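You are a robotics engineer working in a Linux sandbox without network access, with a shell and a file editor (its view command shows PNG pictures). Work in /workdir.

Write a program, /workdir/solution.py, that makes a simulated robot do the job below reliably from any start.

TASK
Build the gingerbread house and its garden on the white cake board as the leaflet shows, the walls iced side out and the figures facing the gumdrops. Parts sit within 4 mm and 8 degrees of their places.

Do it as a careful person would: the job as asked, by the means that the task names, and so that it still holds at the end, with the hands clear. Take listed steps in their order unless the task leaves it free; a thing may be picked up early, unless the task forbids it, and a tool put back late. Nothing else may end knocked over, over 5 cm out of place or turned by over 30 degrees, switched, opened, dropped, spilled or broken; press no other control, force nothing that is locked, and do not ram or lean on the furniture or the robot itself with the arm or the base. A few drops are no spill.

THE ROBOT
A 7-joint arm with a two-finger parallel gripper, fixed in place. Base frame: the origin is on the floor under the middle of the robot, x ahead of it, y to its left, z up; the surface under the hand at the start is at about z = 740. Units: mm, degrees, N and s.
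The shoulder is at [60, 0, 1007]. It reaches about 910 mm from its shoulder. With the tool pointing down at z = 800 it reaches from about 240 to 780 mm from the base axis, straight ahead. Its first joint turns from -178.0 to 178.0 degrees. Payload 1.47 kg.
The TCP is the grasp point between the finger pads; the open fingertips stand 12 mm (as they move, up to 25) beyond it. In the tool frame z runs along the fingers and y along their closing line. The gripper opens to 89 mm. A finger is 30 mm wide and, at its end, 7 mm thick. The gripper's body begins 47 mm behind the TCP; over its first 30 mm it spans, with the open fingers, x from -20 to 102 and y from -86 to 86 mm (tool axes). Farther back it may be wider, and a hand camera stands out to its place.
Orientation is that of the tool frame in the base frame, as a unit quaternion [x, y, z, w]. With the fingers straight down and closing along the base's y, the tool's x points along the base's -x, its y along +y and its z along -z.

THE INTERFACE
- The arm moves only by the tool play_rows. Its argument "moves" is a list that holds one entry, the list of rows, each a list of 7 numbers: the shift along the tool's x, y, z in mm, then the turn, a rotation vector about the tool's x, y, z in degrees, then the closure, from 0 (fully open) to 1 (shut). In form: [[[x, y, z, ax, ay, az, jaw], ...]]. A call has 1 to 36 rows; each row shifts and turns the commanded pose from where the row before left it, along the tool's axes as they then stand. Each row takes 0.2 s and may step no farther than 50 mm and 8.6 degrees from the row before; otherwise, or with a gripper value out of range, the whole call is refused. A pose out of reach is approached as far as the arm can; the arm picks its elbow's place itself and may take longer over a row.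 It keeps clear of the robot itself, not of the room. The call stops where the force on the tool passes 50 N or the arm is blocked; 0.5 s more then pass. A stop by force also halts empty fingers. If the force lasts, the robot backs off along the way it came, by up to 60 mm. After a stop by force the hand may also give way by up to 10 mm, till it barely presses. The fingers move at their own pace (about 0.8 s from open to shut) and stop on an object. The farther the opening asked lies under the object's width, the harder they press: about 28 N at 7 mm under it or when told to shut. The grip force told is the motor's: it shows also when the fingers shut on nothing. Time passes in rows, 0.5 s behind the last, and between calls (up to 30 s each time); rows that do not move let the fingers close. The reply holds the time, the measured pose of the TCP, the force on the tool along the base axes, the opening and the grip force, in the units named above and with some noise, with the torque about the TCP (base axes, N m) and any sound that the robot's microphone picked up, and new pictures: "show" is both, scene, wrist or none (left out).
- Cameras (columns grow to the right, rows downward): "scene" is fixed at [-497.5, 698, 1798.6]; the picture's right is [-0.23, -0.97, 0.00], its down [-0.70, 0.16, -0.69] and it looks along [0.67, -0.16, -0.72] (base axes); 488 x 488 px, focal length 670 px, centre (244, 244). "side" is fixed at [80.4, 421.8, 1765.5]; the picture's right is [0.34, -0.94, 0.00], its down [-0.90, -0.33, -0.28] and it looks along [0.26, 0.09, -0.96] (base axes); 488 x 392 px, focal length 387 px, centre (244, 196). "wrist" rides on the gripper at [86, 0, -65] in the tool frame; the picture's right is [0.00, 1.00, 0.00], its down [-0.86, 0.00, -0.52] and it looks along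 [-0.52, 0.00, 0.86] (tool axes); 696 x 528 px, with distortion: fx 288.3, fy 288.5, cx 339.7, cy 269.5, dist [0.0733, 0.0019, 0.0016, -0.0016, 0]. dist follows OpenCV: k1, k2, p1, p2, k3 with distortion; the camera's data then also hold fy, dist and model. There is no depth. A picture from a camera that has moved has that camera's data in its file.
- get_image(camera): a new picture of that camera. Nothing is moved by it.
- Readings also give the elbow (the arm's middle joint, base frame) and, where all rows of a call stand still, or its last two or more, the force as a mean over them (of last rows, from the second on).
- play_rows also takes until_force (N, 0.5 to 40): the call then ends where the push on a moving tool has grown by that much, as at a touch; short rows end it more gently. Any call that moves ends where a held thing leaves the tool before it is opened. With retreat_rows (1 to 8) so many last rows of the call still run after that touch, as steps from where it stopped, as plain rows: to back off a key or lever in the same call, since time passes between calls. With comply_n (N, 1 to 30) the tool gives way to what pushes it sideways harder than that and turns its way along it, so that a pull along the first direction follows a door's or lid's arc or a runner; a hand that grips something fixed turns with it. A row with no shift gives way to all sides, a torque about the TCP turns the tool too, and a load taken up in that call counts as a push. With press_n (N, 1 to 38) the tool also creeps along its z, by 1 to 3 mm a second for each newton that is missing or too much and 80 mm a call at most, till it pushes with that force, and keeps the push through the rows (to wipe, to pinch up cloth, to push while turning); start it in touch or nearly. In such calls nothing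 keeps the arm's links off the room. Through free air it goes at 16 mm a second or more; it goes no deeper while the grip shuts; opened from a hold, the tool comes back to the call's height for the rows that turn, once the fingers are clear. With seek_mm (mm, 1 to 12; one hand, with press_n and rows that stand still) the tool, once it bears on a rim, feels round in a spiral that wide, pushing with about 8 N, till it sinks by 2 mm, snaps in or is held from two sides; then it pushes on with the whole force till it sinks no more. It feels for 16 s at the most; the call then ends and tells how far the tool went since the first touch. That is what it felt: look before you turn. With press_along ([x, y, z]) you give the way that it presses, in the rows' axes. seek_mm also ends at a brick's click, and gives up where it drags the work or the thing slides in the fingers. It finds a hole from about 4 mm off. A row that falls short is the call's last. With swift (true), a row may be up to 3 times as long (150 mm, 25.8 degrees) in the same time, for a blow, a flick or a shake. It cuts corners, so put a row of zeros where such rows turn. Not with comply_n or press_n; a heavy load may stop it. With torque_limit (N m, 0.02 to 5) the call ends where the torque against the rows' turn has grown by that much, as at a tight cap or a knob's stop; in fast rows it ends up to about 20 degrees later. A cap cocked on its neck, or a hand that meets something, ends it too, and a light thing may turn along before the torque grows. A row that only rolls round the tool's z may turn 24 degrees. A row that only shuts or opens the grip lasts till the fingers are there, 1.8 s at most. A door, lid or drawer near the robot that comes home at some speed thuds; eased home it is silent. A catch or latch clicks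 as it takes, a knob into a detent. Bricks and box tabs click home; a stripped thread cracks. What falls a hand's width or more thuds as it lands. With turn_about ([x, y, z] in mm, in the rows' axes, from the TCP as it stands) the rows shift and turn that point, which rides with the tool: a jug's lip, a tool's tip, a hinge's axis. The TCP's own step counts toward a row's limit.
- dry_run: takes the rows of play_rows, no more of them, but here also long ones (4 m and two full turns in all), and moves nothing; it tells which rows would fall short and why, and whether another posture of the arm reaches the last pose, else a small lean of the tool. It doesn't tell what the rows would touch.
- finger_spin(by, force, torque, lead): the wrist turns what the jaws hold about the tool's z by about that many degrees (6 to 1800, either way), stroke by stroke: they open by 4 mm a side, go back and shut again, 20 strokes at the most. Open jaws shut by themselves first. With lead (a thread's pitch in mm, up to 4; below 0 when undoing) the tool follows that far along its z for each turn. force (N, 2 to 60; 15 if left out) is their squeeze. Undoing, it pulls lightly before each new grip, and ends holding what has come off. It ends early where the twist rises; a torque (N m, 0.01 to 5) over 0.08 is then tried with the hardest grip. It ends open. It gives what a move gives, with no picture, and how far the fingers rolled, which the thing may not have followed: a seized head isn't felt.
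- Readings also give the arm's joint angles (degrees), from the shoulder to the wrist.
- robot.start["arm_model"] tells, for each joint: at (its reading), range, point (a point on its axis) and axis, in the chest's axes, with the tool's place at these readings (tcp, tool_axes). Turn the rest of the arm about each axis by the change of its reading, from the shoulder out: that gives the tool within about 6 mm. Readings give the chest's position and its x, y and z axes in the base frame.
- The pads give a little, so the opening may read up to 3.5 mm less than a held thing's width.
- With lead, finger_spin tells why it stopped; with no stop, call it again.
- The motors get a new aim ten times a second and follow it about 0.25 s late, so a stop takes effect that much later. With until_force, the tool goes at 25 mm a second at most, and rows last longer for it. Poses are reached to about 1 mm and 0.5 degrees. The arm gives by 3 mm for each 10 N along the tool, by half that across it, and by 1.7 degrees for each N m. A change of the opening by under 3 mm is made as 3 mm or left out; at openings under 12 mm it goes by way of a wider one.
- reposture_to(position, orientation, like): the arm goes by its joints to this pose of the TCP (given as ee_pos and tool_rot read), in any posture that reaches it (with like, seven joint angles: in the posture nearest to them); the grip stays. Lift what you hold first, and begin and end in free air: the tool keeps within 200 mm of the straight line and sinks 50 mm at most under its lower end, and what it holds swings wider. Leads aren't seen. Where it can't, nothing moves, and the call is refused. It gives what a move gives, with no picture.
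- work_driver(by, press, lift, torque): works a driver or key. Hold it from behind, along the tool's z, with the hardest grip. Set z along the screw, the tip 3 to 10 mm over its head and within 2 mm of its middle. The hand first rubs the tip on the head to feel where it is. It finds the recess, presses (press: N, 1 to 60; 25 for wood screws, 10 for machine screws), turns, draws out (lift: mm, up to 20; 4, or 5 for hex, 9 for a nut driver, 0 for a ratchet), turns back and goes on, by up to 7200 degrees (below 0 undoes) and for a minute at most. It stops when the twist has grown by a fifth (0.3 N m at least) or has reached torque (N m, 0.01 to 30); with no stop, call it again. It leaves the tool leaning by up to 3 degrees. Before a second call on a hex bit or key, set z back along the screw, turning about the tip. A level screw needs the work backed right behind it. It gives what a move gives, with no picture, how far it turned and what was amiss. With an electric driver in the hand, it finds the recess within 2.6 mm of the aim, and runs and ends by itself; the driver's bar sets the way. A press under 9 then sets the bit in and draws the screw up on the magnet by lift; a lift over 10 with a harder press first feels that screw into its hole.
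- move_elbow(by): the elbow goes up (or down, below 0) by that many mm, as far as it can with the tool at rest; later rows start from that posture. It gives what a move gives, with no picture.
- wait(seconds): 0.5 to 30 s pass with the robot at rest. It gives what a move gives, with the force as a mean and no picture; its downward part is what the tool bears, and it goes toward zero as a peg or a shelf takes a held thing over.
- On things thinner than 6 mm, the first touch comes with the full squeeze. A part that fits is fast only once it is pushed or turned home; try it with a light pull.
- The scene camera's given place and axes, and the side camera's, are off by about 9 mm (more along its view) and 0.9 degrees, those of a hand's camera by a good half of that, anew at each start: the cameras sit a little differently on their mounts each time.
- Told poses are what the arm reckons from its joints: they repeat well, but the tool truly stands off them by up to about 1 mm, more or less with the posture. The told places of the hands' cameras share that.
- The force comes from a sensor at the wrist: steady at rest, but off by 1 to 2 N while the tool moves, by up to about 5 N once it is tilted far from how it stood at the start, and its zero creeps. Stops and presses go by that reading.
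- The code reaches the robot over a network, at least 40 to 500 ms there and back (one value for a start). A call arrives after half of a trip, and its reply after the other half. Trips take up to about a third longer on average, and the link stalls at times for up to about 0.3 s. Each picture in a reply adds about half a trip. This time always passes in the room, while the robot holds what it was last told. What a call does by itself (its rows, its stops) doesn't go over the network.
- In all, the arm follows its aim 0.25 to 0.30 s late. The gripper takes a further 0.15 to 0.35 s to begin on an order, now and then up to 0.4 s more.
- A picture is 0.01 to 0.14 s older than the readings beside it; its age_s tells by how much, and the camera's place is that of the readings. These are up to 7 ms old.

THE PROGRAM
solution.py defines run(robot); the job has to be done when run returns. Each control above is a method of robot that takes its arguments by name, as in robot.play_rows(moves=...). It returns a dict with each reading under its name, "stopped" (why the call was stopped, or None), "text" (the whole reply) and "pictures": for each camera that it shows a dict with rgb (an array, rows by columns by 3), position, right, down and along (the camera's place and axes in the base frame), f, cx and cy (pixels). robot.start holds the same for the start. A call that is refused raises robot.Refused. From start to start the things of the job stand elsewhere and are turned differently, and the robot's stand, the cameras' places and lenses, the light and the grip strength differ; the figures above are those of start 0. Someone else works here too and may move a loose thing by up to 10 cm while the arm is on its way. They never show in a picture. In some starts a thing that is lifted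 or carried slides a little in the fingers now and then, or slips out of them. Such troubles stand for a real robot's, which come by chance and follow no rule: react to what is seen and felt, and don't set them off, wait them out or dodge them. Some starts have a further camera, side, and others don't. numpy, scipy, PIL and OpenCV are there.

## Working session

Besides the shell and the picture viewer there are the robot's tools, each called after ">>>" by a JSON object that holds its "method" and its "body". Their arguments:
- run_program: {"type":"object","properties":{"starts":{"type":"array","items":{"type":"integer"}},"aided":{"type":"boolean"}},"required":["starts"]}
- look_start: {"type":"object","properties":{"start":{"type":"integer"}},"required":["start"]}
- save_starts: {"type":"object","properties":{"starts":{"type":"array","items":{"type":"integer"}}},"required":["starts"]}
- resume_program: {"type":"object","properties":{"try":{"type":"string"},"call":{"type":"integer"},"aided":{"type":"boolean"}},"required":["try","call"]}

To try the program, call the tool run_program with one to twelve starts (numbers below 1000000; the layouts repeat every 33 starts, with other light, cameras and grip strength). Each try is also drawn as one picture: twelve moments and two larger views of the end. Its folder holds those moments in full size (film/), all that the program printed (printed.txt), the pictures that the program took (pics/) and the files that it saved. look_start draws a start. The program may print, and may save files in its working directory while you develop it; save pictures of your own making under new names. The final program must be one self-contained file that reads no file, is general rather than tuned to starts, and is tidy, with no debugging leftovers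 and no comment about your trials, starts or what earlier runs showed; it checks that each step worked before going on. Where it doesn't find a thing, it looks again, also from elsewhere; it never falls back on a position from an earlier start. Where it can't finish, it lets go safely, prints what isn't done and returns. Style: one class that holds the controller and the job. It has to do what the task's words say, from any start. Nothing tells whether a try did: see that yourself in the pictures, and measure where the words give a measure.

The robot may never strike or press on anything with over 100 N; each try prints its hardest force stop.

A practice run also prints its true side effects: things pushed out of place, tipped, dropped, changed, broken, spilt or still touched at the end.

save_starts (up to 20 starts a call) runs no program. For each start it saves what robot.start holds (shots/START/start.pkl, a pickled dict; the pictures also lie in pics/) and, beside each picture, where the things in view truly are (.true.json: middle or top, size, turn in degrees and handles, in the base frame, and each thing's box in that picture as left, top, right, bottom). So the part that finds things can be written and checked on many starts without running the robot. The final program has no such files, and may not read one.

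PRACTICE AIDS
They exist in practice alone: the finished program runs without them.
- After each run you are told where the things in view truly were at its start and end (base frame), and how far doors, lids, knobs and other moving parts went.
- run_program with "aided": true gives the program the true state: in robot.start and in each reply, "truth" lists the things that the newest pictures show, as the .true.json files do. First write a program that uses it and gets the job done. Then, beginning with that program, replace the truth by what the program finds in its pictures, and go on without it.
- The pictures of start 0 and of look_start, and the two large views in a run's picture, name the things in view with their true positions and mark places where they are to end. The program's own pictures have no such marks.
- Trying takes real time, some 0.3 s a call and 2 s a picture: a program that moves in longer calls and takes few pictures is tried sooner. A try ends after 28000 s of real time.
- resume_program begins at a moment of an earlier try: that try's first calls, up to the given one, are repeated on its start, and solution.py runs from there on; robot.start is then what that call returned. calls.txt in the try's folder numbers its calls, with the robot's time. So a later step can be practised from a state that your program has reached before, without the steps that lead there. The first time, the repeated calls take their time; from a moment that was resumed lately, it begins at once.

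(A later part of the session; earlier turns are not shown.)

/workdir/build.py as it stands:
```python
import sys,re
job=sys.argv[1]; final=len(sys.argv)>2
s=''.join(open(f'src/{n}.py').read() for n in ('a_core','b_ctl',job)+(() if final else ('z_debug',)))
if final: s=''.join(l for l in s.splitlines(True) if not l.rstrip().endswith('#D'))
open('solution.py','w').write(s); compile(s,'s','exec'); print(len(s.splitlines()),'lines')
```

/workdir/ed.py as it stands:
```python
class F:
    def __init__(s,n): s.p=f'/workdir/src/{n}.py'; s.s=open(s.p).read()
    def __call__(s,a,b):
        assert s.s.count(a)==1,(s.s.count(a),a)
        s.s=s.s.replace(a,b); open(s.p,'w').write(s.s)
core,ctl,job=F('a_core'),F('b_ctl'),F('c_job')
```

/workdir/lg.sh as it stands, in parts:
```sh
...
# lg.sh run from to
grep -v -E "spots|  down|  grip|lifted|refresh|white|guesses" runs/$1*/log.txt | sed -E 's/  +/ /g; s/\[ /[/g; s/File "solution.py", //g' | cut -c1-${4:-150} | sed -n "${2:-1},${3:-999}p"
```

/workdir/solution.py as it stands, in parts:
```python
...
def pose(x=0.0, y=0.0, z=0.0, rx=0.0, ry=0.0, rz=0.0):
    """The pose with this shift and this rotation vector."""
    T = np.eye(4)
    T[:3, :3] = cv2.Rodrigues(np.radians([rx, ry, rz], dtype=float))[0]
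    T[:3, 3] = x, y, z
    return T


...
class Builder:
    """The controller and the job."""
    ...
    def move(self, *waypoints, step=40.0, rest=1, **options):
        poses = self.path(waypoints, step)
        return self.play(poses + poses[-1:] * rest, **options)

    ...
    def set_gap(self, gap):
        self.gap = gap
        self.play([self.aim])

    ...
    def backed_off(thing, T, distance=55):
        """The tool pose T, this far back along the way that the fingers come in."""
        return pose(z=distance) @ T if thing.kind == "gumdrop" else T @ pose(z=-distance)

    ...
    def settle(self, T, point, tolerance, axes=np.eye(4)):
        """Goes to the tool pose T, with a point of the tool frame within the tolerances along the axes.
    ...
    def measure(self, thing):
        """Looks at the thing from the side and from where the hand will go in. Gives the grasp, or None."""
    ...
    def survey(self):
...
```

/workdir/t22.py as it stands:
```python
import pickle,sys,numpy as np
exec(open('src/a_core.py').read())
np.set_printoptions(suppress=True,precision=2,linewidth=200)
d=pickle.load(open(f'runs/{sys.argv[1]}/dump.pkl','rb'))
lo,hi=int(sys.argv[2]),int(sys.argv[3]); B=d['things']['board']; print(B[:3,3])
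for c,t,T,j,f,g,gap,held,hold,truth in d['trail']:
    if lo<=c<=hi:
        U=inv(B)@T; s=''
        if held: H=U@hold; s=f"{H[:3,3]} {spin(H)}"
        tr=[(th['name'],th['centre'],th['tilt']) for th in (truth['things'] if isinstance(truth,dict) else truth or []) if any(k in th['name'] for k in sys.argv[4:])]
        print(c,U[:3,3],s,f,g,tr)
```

```bash
cd /workdir && python show.py 023_start35 "left tree" 251-274 400 && python t22.py 023_start35 249 262 2>&1 | cut -c1-170; sed -E 's/  +/ /g; s/File "solution.py", //g' runs/023_start35/log.txt | sed -n '/^\[409/,$p' | grep -E "left tree|peck|slid|seated|hold|grip|ERROR|inspect|down" | cut -c1-150 | head -24
```

```text
38
[483.9   79.33 756.18]
249 [-198.86   41.07   61.42]  [-0.5, -0.2, 0.3] 2.3 []
250 [-198.85   41.57   75.22] [-198.67   42.09    2.41] [ 0.41 -0.11 -0.47] [-0.1, -0.6, -0.4] 3.1 []
251 [-102.84   24.86   84.22] [-102.98   24.86   11.41] [-0.    0.14  0.18] [-0.4, -0.1, -0.3] 2.7 []
252 [-106.24   25.18   86.52] [-102.83   25.02   11.46] [-0.04  0.08  0.15] [-0.4, -0.5, -0.4] 2.3 []
253 [-116.24   25.83   78.02] [-99.97  25.83   4.66] [ 0.1  -9.82 -0.1 ] [-0.4, -0.5, -0.2] 2.9 []
254 [-116.34   25.73   77.92] [-100.08   25.73    4.56] [ 0.1  -9.82 -0.1 ] [-0.6, -0.4, -0.1] 2.6 []
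255 [-116.34   25.73   77.92] [-100.08   25.73    4.56] [ 0.1  -9.82 -0.1 ] [-0.6, -0.3, 0.0] 2.7 []
256 [-116.44   25.93   77.92] [-100.28   25.4     4.54] [-0.3  -9.74 -0.1 ] [-0.8, -0.2, -0.2] 2.5 []
257 [-115.94   25.83   71.82] [-99.68  25.19  -1.53] [-0.38 -9.82 -0.1 ] [-0.5, -0.8, 0.2] 2.5 []
258 [-116.14   25.73   71.12] [-105.21   25.44   -3.22] [-0.13 -5.68 -0.02] [-0.7, -0.1, 0.4] 2.6 []
259 [-116.44   26.13   71.02] [-106.15   26.04   -3.41] [ 0.03 -5.19 -0.1 ] [-0.4, -0.4, 0.5] 2.6 []
260 [-116.54   25.23   70.42] [-107.83   25.06   -4.21] [-0.05 -3.98  0.06] [-0.7, -0.4, 0.0] 2.8 []
261 [-116.34   25.43   70.52]  [-0.6, -0.3, 0.1] 0.0 []
262 [-120.04   25.15  125.52]  [-0.1, -0.5, 0.0] 0.2 []
[410 986s] hold 0.74 [0.09 0.04 0.1 ] [-0. 0.03 -0.01] loose 0.78 [-0.25 0.03 0.58] [-0. -0.14 -0.01] 4.9
[420 1009s] down [-0.21 -0.17 0.09] None [-0.5, -0.1, -0.3]
[422 1011s] grip 16.2 18.5 5.9
[424 1018s] hold 0.81 [0.05 0.14 0.03] [-0.01 0.01 0. ] loose 0.82 [ 0.25 0.14 -0.15] [-0.01 0.13 0. ] 5.9
[435 1046s] down [ 0.09 0.17 -0.49] None [-0.4, 0.1, -0.3]
[437 1049s] grip 16.2 20.5 10.4
[439 1053s] hold 0.49 [ 0.05 -0.14 0.04] [0.01 0.01 0.02] loose 0.48 [ 0.24 -0.12 -0.04] [ 0.01 -0.2 0.02] 10.8
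[449 1078s] down [ 0.56 -0.38 0.04] None [-0.8, 1.3, 0.6]
[451 1080s] grip 16.2 18.2 3.7
[453 1085s] hold 0.63 [-0.01 -0.05 0.04] [0. 0.02 0.01] loose 0.79 [-1.26 -0.05 1.23] [0. 0.55 0.01] 3.6
[454 1087s] hold 0.76 [ 0.04 -0.05 0.06] [0. 0.02 0.01] loose 0.79 [-0.49 -0.05 0.71] [ 0.01 -0.13 0.01] 3.3
[464 1109s] down [-0.22 -0.19 0.28] None [-0.4, 0.1, -0.1]
[466 1111s] grip 16.2 18.2 5.0
[468 1116s] hold 0.81 [-0.09 0.01 -0.07] [ 0. -0.02 -0. ] loose 0.81 [-0.35 0.02 0.14] [-0. -0.12 -0. ] 5.0
[482 1151s] down [ 0.58 -0.41 0.21] None [-0.7, -0.2, 0.1]
[484 1153s] grip 16.2 18.5 5.2
[486 1159s] hold 0.71 [0.08 0.1 0.08] [-0. 0.01 -0. ] loose 0.69 [ 0.34 0.07 -0.01] [-0. 0.1 -0. ] 3.9
[492 1171s] == inspect
[494 1186s] tight left tree [0.09 0.27 0.15] [-0.47 -0.73 0.5 ] 0.12 loose 0.36
[494 1186s] CHECK left tree [-0.66 2.72 1.22] [13.53 1.62 -2.36] 0.36
[496 1197s] tight left tree [ 0.12 -0.03 0.03] [0.62 1.23 0.11] 0.12 loose 0.41
[496 1197s] CHECK left tree [-0.06 2.95 1.92] [13.16 5.73 0.27] 0.41
[497 1200s] tight left tree [ 0.15 -0.2 0.11] [0.85 1.2 0.23] 0.37 loose 0.42
[497 1200s] CHECK left tree [ 0.15 -0.2 0.11] [0.85 1.2 0.23] 0.37
```

View /workdir/v/a.png

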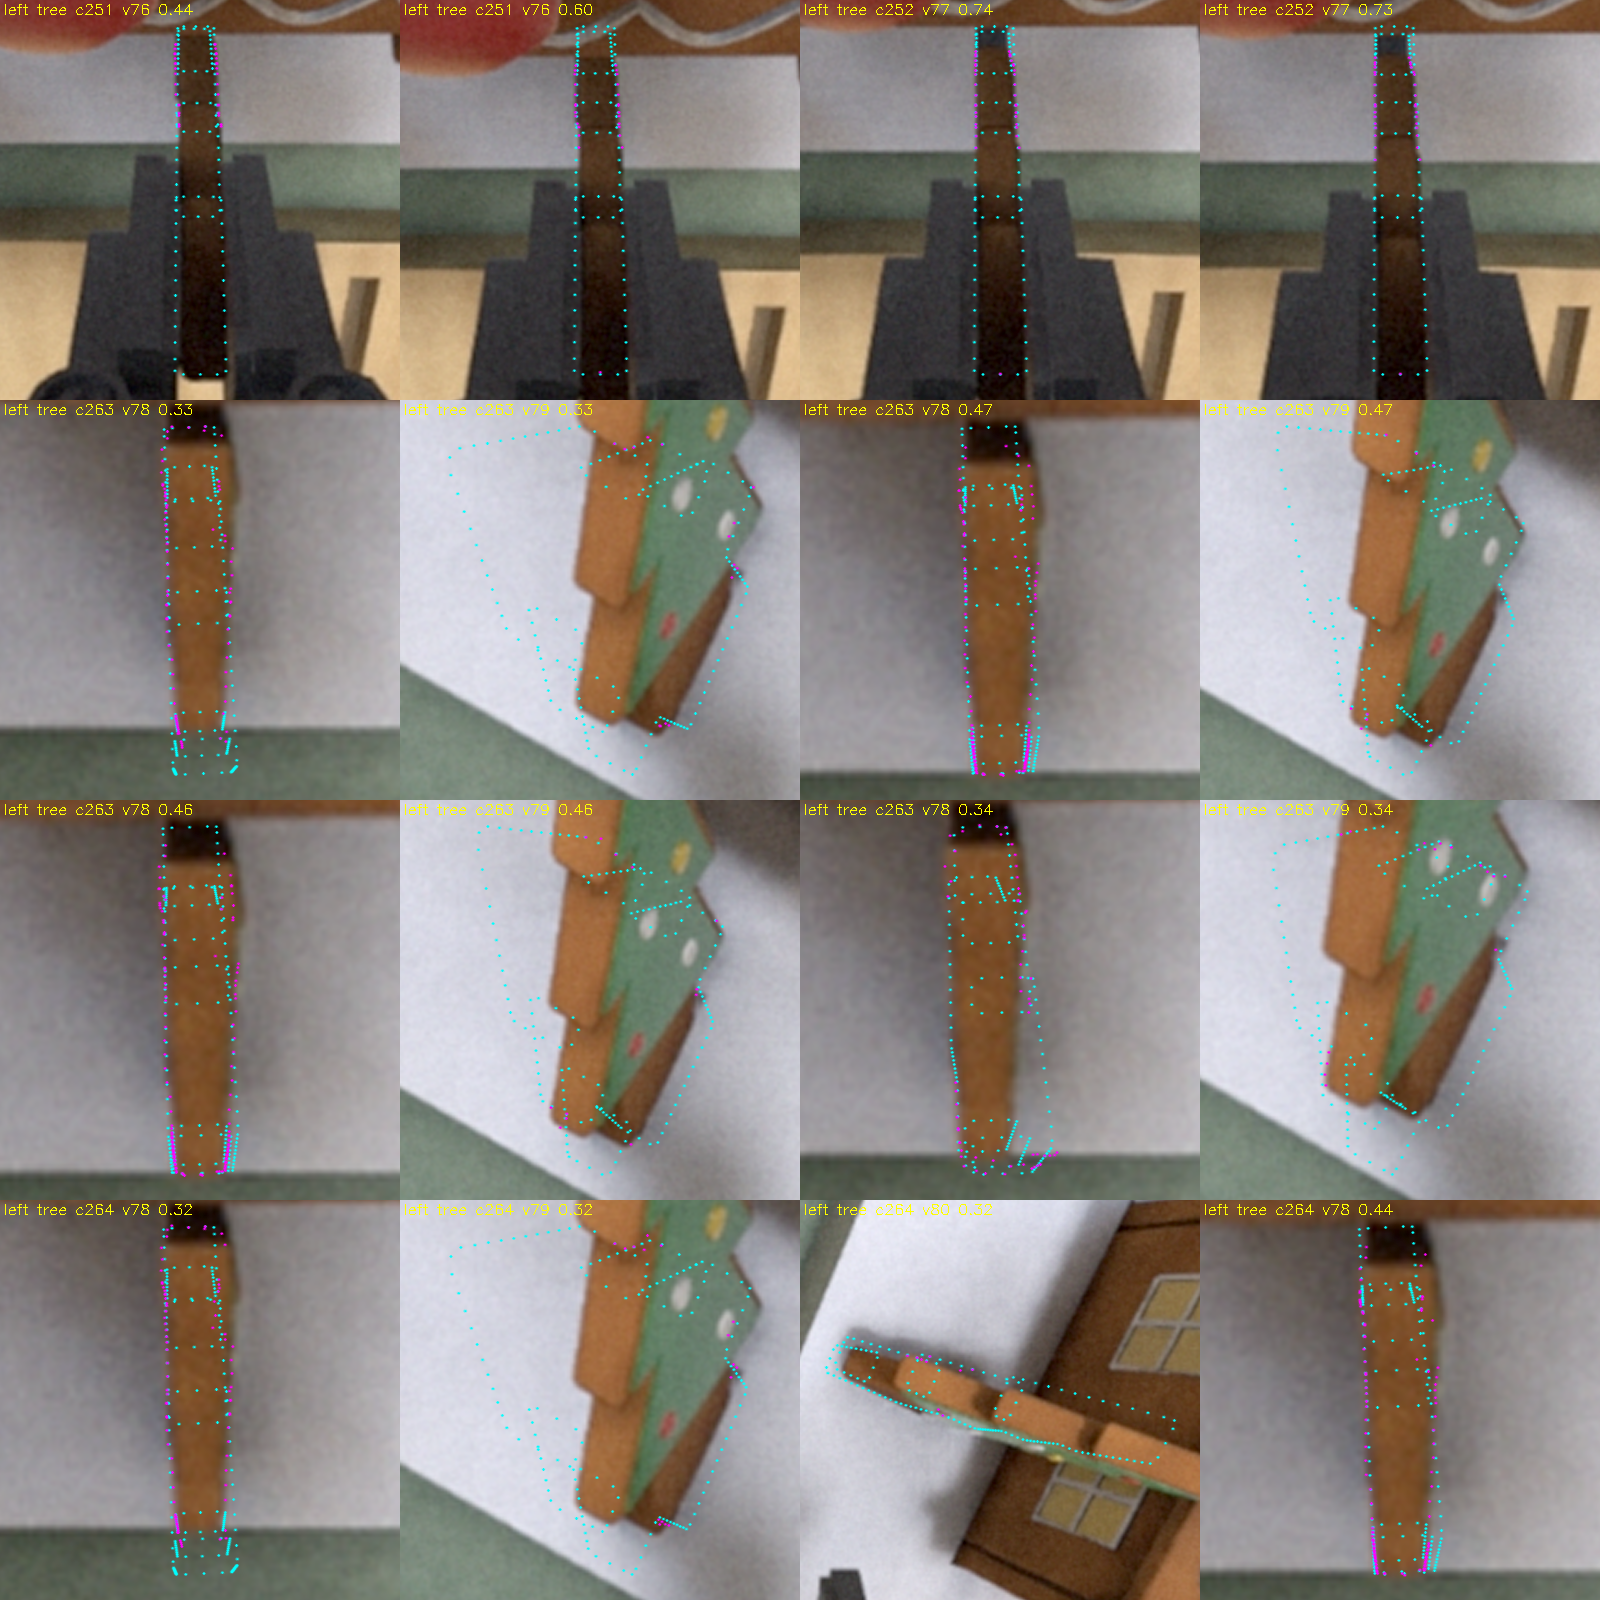

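```bash
cd /workdir
cat > src/x_grip.py <<'E'


def _experiment(self):
    self.survey()
    kinds = {"A": ((23, 20), 6.02), "B": ((14, 20), 6.02), "C": ((), 6.02), "D": ((), 6.35), "E": ((30, 20), 6.02),
             "F": ((12,), 6.02), "G": ((26,), 6.02)}
    queue = [p for p in self.parts if p.kind == "biscuit"]
    queue = [queue[k] for k in (4, 2, 6, 3, 7, 0, 5, 1)]
    out = open("grips.txt", "w")
    n = 0
    for thing in queue:
        grasp = self.measure(thing)
        if grasp is None:
            continue
        T = thing.pose @ grasp
        self.move(self.backed_off(thing, T, 42), rest=0)
        self.move(T, step=3.5, until_force=2.5)
        self.set_gap(6.3); self.set_gap(20)
        for trial in range(42):
            kind = "ACDEBFG"[n % 7]; n += 1
            pre, ask = kinds[kind]
            self.settle(T, (0, 0, 0), (1.2, 0.8, 1.2), T)
            for gap in pre:
                self.set_gap(gap)
            row = []
            def rec():
                row.append(f"{self.reply['grip_force']}/{self.reply['finger_gap']}" + ("S" if self.reply["stopped"] else "") + ("!" if "crash" in self.reply["text"] else ""))
            try:
                self.set_gap(ask); rec()
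                if self.reply["grip_force"] < 8:
                    self.move(pose(z=4) @ T, step=2, rest=0); rec()
                    self.move(pose(z=-1.5) @ T, step=1.0, until_force=1.2, rest=0); rec()
                    self.move(pose(z=-2.5) @ T, step=1.0, until_force=1.8, rest=0); rec()
            except RuntimeError as e:
                row.append(str(e))
            print(thing.name, kind, *row, file=out, flush=True)
            self.set_gap(20)
            if any("!" in r for r in row) or self.reply["time"] > 1300:
                break
        self.move(self.backed_off(thing, T), step=15)
        if self.reply["time"] > 1300:
            break
Builder.build = _experiment
E
python build.py c_job && cat src/x_grip.py >> solution.py
```

```text
1543 lines
```

>>> {"method": "run_program", "body": {"starts": [39,42,46,36]}}

```text
start 39: the program ran to its end; ended at 1307 s after 861 calls; force stops 0; side effects: none; picture: runs/024_start39/film.png
truly, at the start (base frame, mm): slotted cake board middle [460.0, 30.0, 748.0], turned -90.0 degrees; back gable middle [545.0, 362.0, 804.0], turned -90.0 degrees; door gable middle [475.0, 362.0, 804.0], turned -90.0 degrees; gingerbread wall middle [405.0, 384.0, 779.0], turned -90.0 degrees; gingerbread wall middle [405.0, 256.0, 779.0], turned -90.0 degrees; gingerbread tree middle [545.0, 228.0, 786.0], turned -90.0 degrees; gingerbread tree middle [475.0, 228.0, 786.0], turned -90.0 degrees; gingerbread man middle [340.0, 270.0, 779.0], turned -90.0 degrees; gingerbread snowman middle [340.0, 370.0, 780.0], turned -90.0 degrees; roof slab middle [532.0, -220.0, 767.0], turned -90.0 degrees; roof slab middle [442.0, -220.0, 767.0], turned -90.0 degrees; long candy stick middle [369.0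, -220.0, 768.0], turned 0.0 degrees; short candy stick middle [545.0, -355.0, 775.0], turned 90.0 degrees; short candy stick middle [497.0, -355.0, 775.0], turned 90.0 degrees; short candy stick middle [449.0, -355.0, 775.0], turned 90.0 degrees; short candy stick middle [401.0, -355.0, 775.0], turned 90.0 degrees
truly, at the end (base frame, mm): slotted cake board middle [460.0, 30.0, 748.0], turned -90.0 degrees; back gable middle [545.0, 362.0, 804.0], turned -90.0 degrees; door gable middle [475.0, 362.0, 804.0], turned -90.0 degrees; gingerbread wall middle [405.0, 384.0, 779.0], turned -90.0 degrees; gingerbread wall middle [405.0, 256.0, 779.0], turned -90.0 degrees; gingerbread tree middle [545.0, 228.0, 786.0], turned -90.0 degrees; gingerbread tree middle [475.0, 229.0, 786.0], turned -90.0 degrees; gingerbread man middle [339.0, 271.0, 779.0], turned -90.0 degrees; gingerbread snowman middle [340.0, 370.0, 780.0], turned -90.0 degrees; roof slab middle [532.0, -220.0, 767.0], turned -90.0 degrees; roof slab middle [442.0, -220.0, 767.0], turned -90.0 degrees; long candy stick middle [369.0, -220.0, 768.0], turned 0.0 degrees; short candy stick middle [545.0, -355.0, 775.0], turned 90.0 degrees; short candy stick middle [497.0, -355.0, 775.0], turned 90.0 degrees; short candy stick middle [449.0, -355.0, 775.0], turned 90.0 degrees; short candy stick middle [401.0, -355.0, 775.0], turned 90.0 degrees
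cpu 12 calls 858 shots 21

start 42: the program ran to its end; ended at 1310 s after 814 calls; force stops 0; side effects: none; picture: runs/024_start42/film.png
truly, at the start (base frame, mm): slotted cake board middle [375.0, 417.0, 748.0], turned -45.0 degrees; back gable middle [200.0, 712.0, 804.0], turned -45.0 degrees; door gable middle [151.0, 663.0, 804.0], turned -45.0 degrees; gingerbread wall middle [86.0, 629.0, 779.0], turned -45.0 degrees; gingerbread wall middle [176.0, 538.0, 779.0], turned -45.0 degrees; gingerbread tree middle [295.0, 617.0, 786.0], turned -45.0 degrees; gingerbread tree middle [245.0, 568.0, 786.0], turned -45.0 degrees; gingerbread man middle [120.0, 502.0, 779.0], turned -45.0 degrees; gingerbread snowman middle [50.0, 573.0, 780.0], turned -45.0 degrees; roof slab middle [598.0, 368.0, 765.0], turned 134.0 degrees; roof slab middle [539.0, 228.0, 767.0], turned -45.0 degrees; long candy stick middle [487.0, 176.0, 768.0], turned 45.0 degrees; short candy stick middle [707.0, 205.0, 775.0], turned 135.0 degrees; short candy stick middle [673.0, 171.0, 775.0], turned 135.0 degrees; short candy stick middle [639.0, 137.0, 775.0], turned 135.0 degrees; short candy stick middle [605.0, 103.0, 775.0], turned 135.0 degrees
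truly, at the end (base frame, mm): slotted cake board middle [375.0, 417.0, 748.0], turned -45.0 degrees; back gable middle [200.0, 712.0, 804.0], turned -45.0 degrees; door gable middle [150.0, 662.0, 804.0], turned -45.0 degrees; gingerbread wall middle [85.0, 628.0, 779.0], turned -45.0 degrees; gingerbread wall middle [175.0, 538.0, 779.0], turned -45.0 degrees; gingerbread tree middle [295.0, 617.0, 786.0], turned -45.0 degrees; gingerbread tree middle [244.0, 567.0, 786.0], turned -44.0 degrees; gingerbread man middle [120.0, 501.0, 779.0], turned -45.0 degrees; gingerbread snowman middle [49.0, 573.0, 780.0], turned -45.0 degrees; roof slab middle [598.0, 368.0, 765.0], turned 134.0 degrees; roof slab middle [539.0, 228.0, 767.0], turned -45.0 degrees; long candy stick middle [487.0, 176.0, 768.0], turned 45.0 degrees; short candy stick middle [707.0, 205.0, 775.0], turned 135.0 degrees; short candy stick middle [673.0, 171.0, 775.0], turned 135.0 degrees; short candy stick middle [639.0, 137.0, 775.0], turned 135.0 degrees; short candy stick middle [605.0, 103.0, 775.0], turned 135.0 degrees
cpu 11 calls 814 shots 21

start 46: the program ran to its end; ended at 1311 s after 931 calls; force stops 0; side effects: none; picture: runs/024_start46/film.png
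truly, at the start (base frame, mm): slotted cake board middle [375.0, 342.0, 748.0], turned -44.0 degrees; back gable middle [200.0, 641.0, 804.0], turned -45.0 degrees; door gable middle [151.0, 592.0, 804.0], turned -45.0 degrees; gingerbread wall middle [86.0, 558.0, 779.0], turned -45.0 degrees; gingerbread wall middle [176.0, 467.0, 779.0], turned -45.0 degrees; gingerbread tree middle [295.0, 547.0, 786.0], turned -45.0 degrees; gingerbread tree middle [245.0, 497.0, 786.0], turned -45.0 degrees; gingerbread man middle [120.0, 431.0, 779.0], turned -45.0 degrees; gingerbread snowman middle [50.0, 502.0, 780.0], turned -45.0 degrees; roof slab middle [564.0, 291.0, 767.0], turned -46.0 degrees; roof slab middle [542.0, 155.0, 767.0], turned -44.0 degrees; long candy stick middle [491.0, 102.0, 768.0], turned 46.0 degrees; short candy stick middle [711.0, 134.0, 775.0], turned 136.0 degrees; short candy stick middle [677.0, 100.0, 775.0], turned 136.0 degrees; short candy stick middle [644.0, 66.0, 775.0], turned 136.0 degrees; short candy stick middle [610.0, 31.0, 775.0], turned 136.0 degrees
truly, at the end (base frame, mm): slotted cake board middle [375.0, 342.0, 748.0], turned -44.0 degrees; back gable middle [200.0, 641.0, 804.0], turned -45.0 degrees; door gable middle [151.0, 592.0, 804.0], turned -45.0 degrees; gingerbread wall middle [85.0, 558.0, 779.0], turned -45.0 degrees; gingerbread wall middle [176.0, 468.0, 779.0], turned -45.0 degrees; gingerbread tree middle [295.0, 547.0, 786.0], turned -45.0 degrees; gingerbread tree middle [245.0, 496.0, 786.0], turned -43.0 degrees; gingerbread man middle [120.0, 431.0, 779.0], turned -45.0 degrees; gingerbread snowman middle [49.0, 502.0, 780.0], turned -45.0 degrees; roof slab middle [564.0, 291.0, 767.0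], turned -46.0 degrees; roof slab middle [542.0, 155.0, 767.0], turned -44.0 degrees; long candy stick middle [491.0, 102.0, 768.0], turned 46.0 degrees; short candy stick middle [711.0, 134.0, 775.0], turned 136.0 degrees; short candy stick middle [677.0, 100.0, 775.0], turned 136.0 degrees; short candy stick middle [644.0, 66.0, 775.0], turned 136.0 degrees; short candy stick middle [610.0, 31.0, 775.0], turned 136.0 degrees
cpu 12 calls 931 shots 21

start 36: the program ran to its end; ended at 1308 s after 918 calls; force stops 0; side effects: none; picture: runs/024_start36/film.png
truly, at the start (base frame, mm): slotted cake board middle [364.0, 451.0, 748.0], turned -40.0 degrees; back gable middle [200.0, 783.0, 804.0], turned -45.0 degrees; door gable middle [151.0, 733.0, 804.0], turned -45.0 degrees; gingerbread wall middle [86.0, 699.0, 779.0], turned -45.0 degrees; gingerbread wall middle [176.0, 609.0, 779.0], turned -45.0 degrees; gingerbread tree middle [295.0, 688.0, 786.0], turned -45.0 degrees; gingerbread tree middle [245.0, 639.0, 786.0], turned -45.0 degrees; gingerbread man middle [120.0, 573.0, 779.0], turned -45.0 degrees; gingerbread snowman middle [50.0, 643.0, 780.0], turned -45.0 degrees; roof slab middle [630.0, 373.0, 767.0], turned -40.0 degrees; roof slab middle [572.0, 304.0, 767.0], turned -40.0 degrees; long candy stick middle [526.0, 248.0, 768.0], turned 50.0 degrees; short candy stick middle [742.0, 297.0, 775.0], turned 140.0 degrees; short candy stick middle [711.0, 260.0, 775.0], turned 140.0 degrees; short candy stick middle [680.0, 223.0, 775.0], turned 140.0 degrees; short candy stick middle [650.0, 186.0, 775.0], turned 140.0 degrees
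truly, at the end (base frame, mm): slotted cake board middle [364.0, 451.0, 748.0], turned -40.0 degrees; back gable middle [200.0, 782.0, 804.0], turned -45.0 degrees; door gable middle [150.0, 733.0, 804.0], turned -45.0 degrees; gingerbread wall middle [85.0, 699.0, 779.0], turned -45.0 degrees; gingerbread wall middle [176.0, 608.0, 779.0], turned -45.0 degrees; gingerbread tree middle [295.0, 688.0, 786.0], turned -45.0 degrees; gingerbread tree middle [245.0, 639.0, 786.0], turned -46.0 degrees; gingerbread man middle [120.0, 571.0, 779.0], turned -45.0 degrees; gingerbread snowman middle [49.0, 643.0, 780.0], turned -45.0 degrees; roof slab middle [630.0, 373.0, 767.0], turned -40.0 degrees; roof slab middle [572.0, 304.0, 767.0], turned -40.0 degrees; long candy stick middle [526.0, 248.0, 768.0], turned 50.0 degrees; short candy stick middle [742.0, 297.0, 775.0], turned 140.0 degrees; short candy stick middle [711.0, 260.0, 775.0], turned 140.0 degrees; short candy stick middle [680.0, 223.0, 775.0], turned 140.0 degrees; short candy stick middle [650.0, 186.0, 775.0], turned 140.0 degrees
cpu 11 calls 918 shots 21
```

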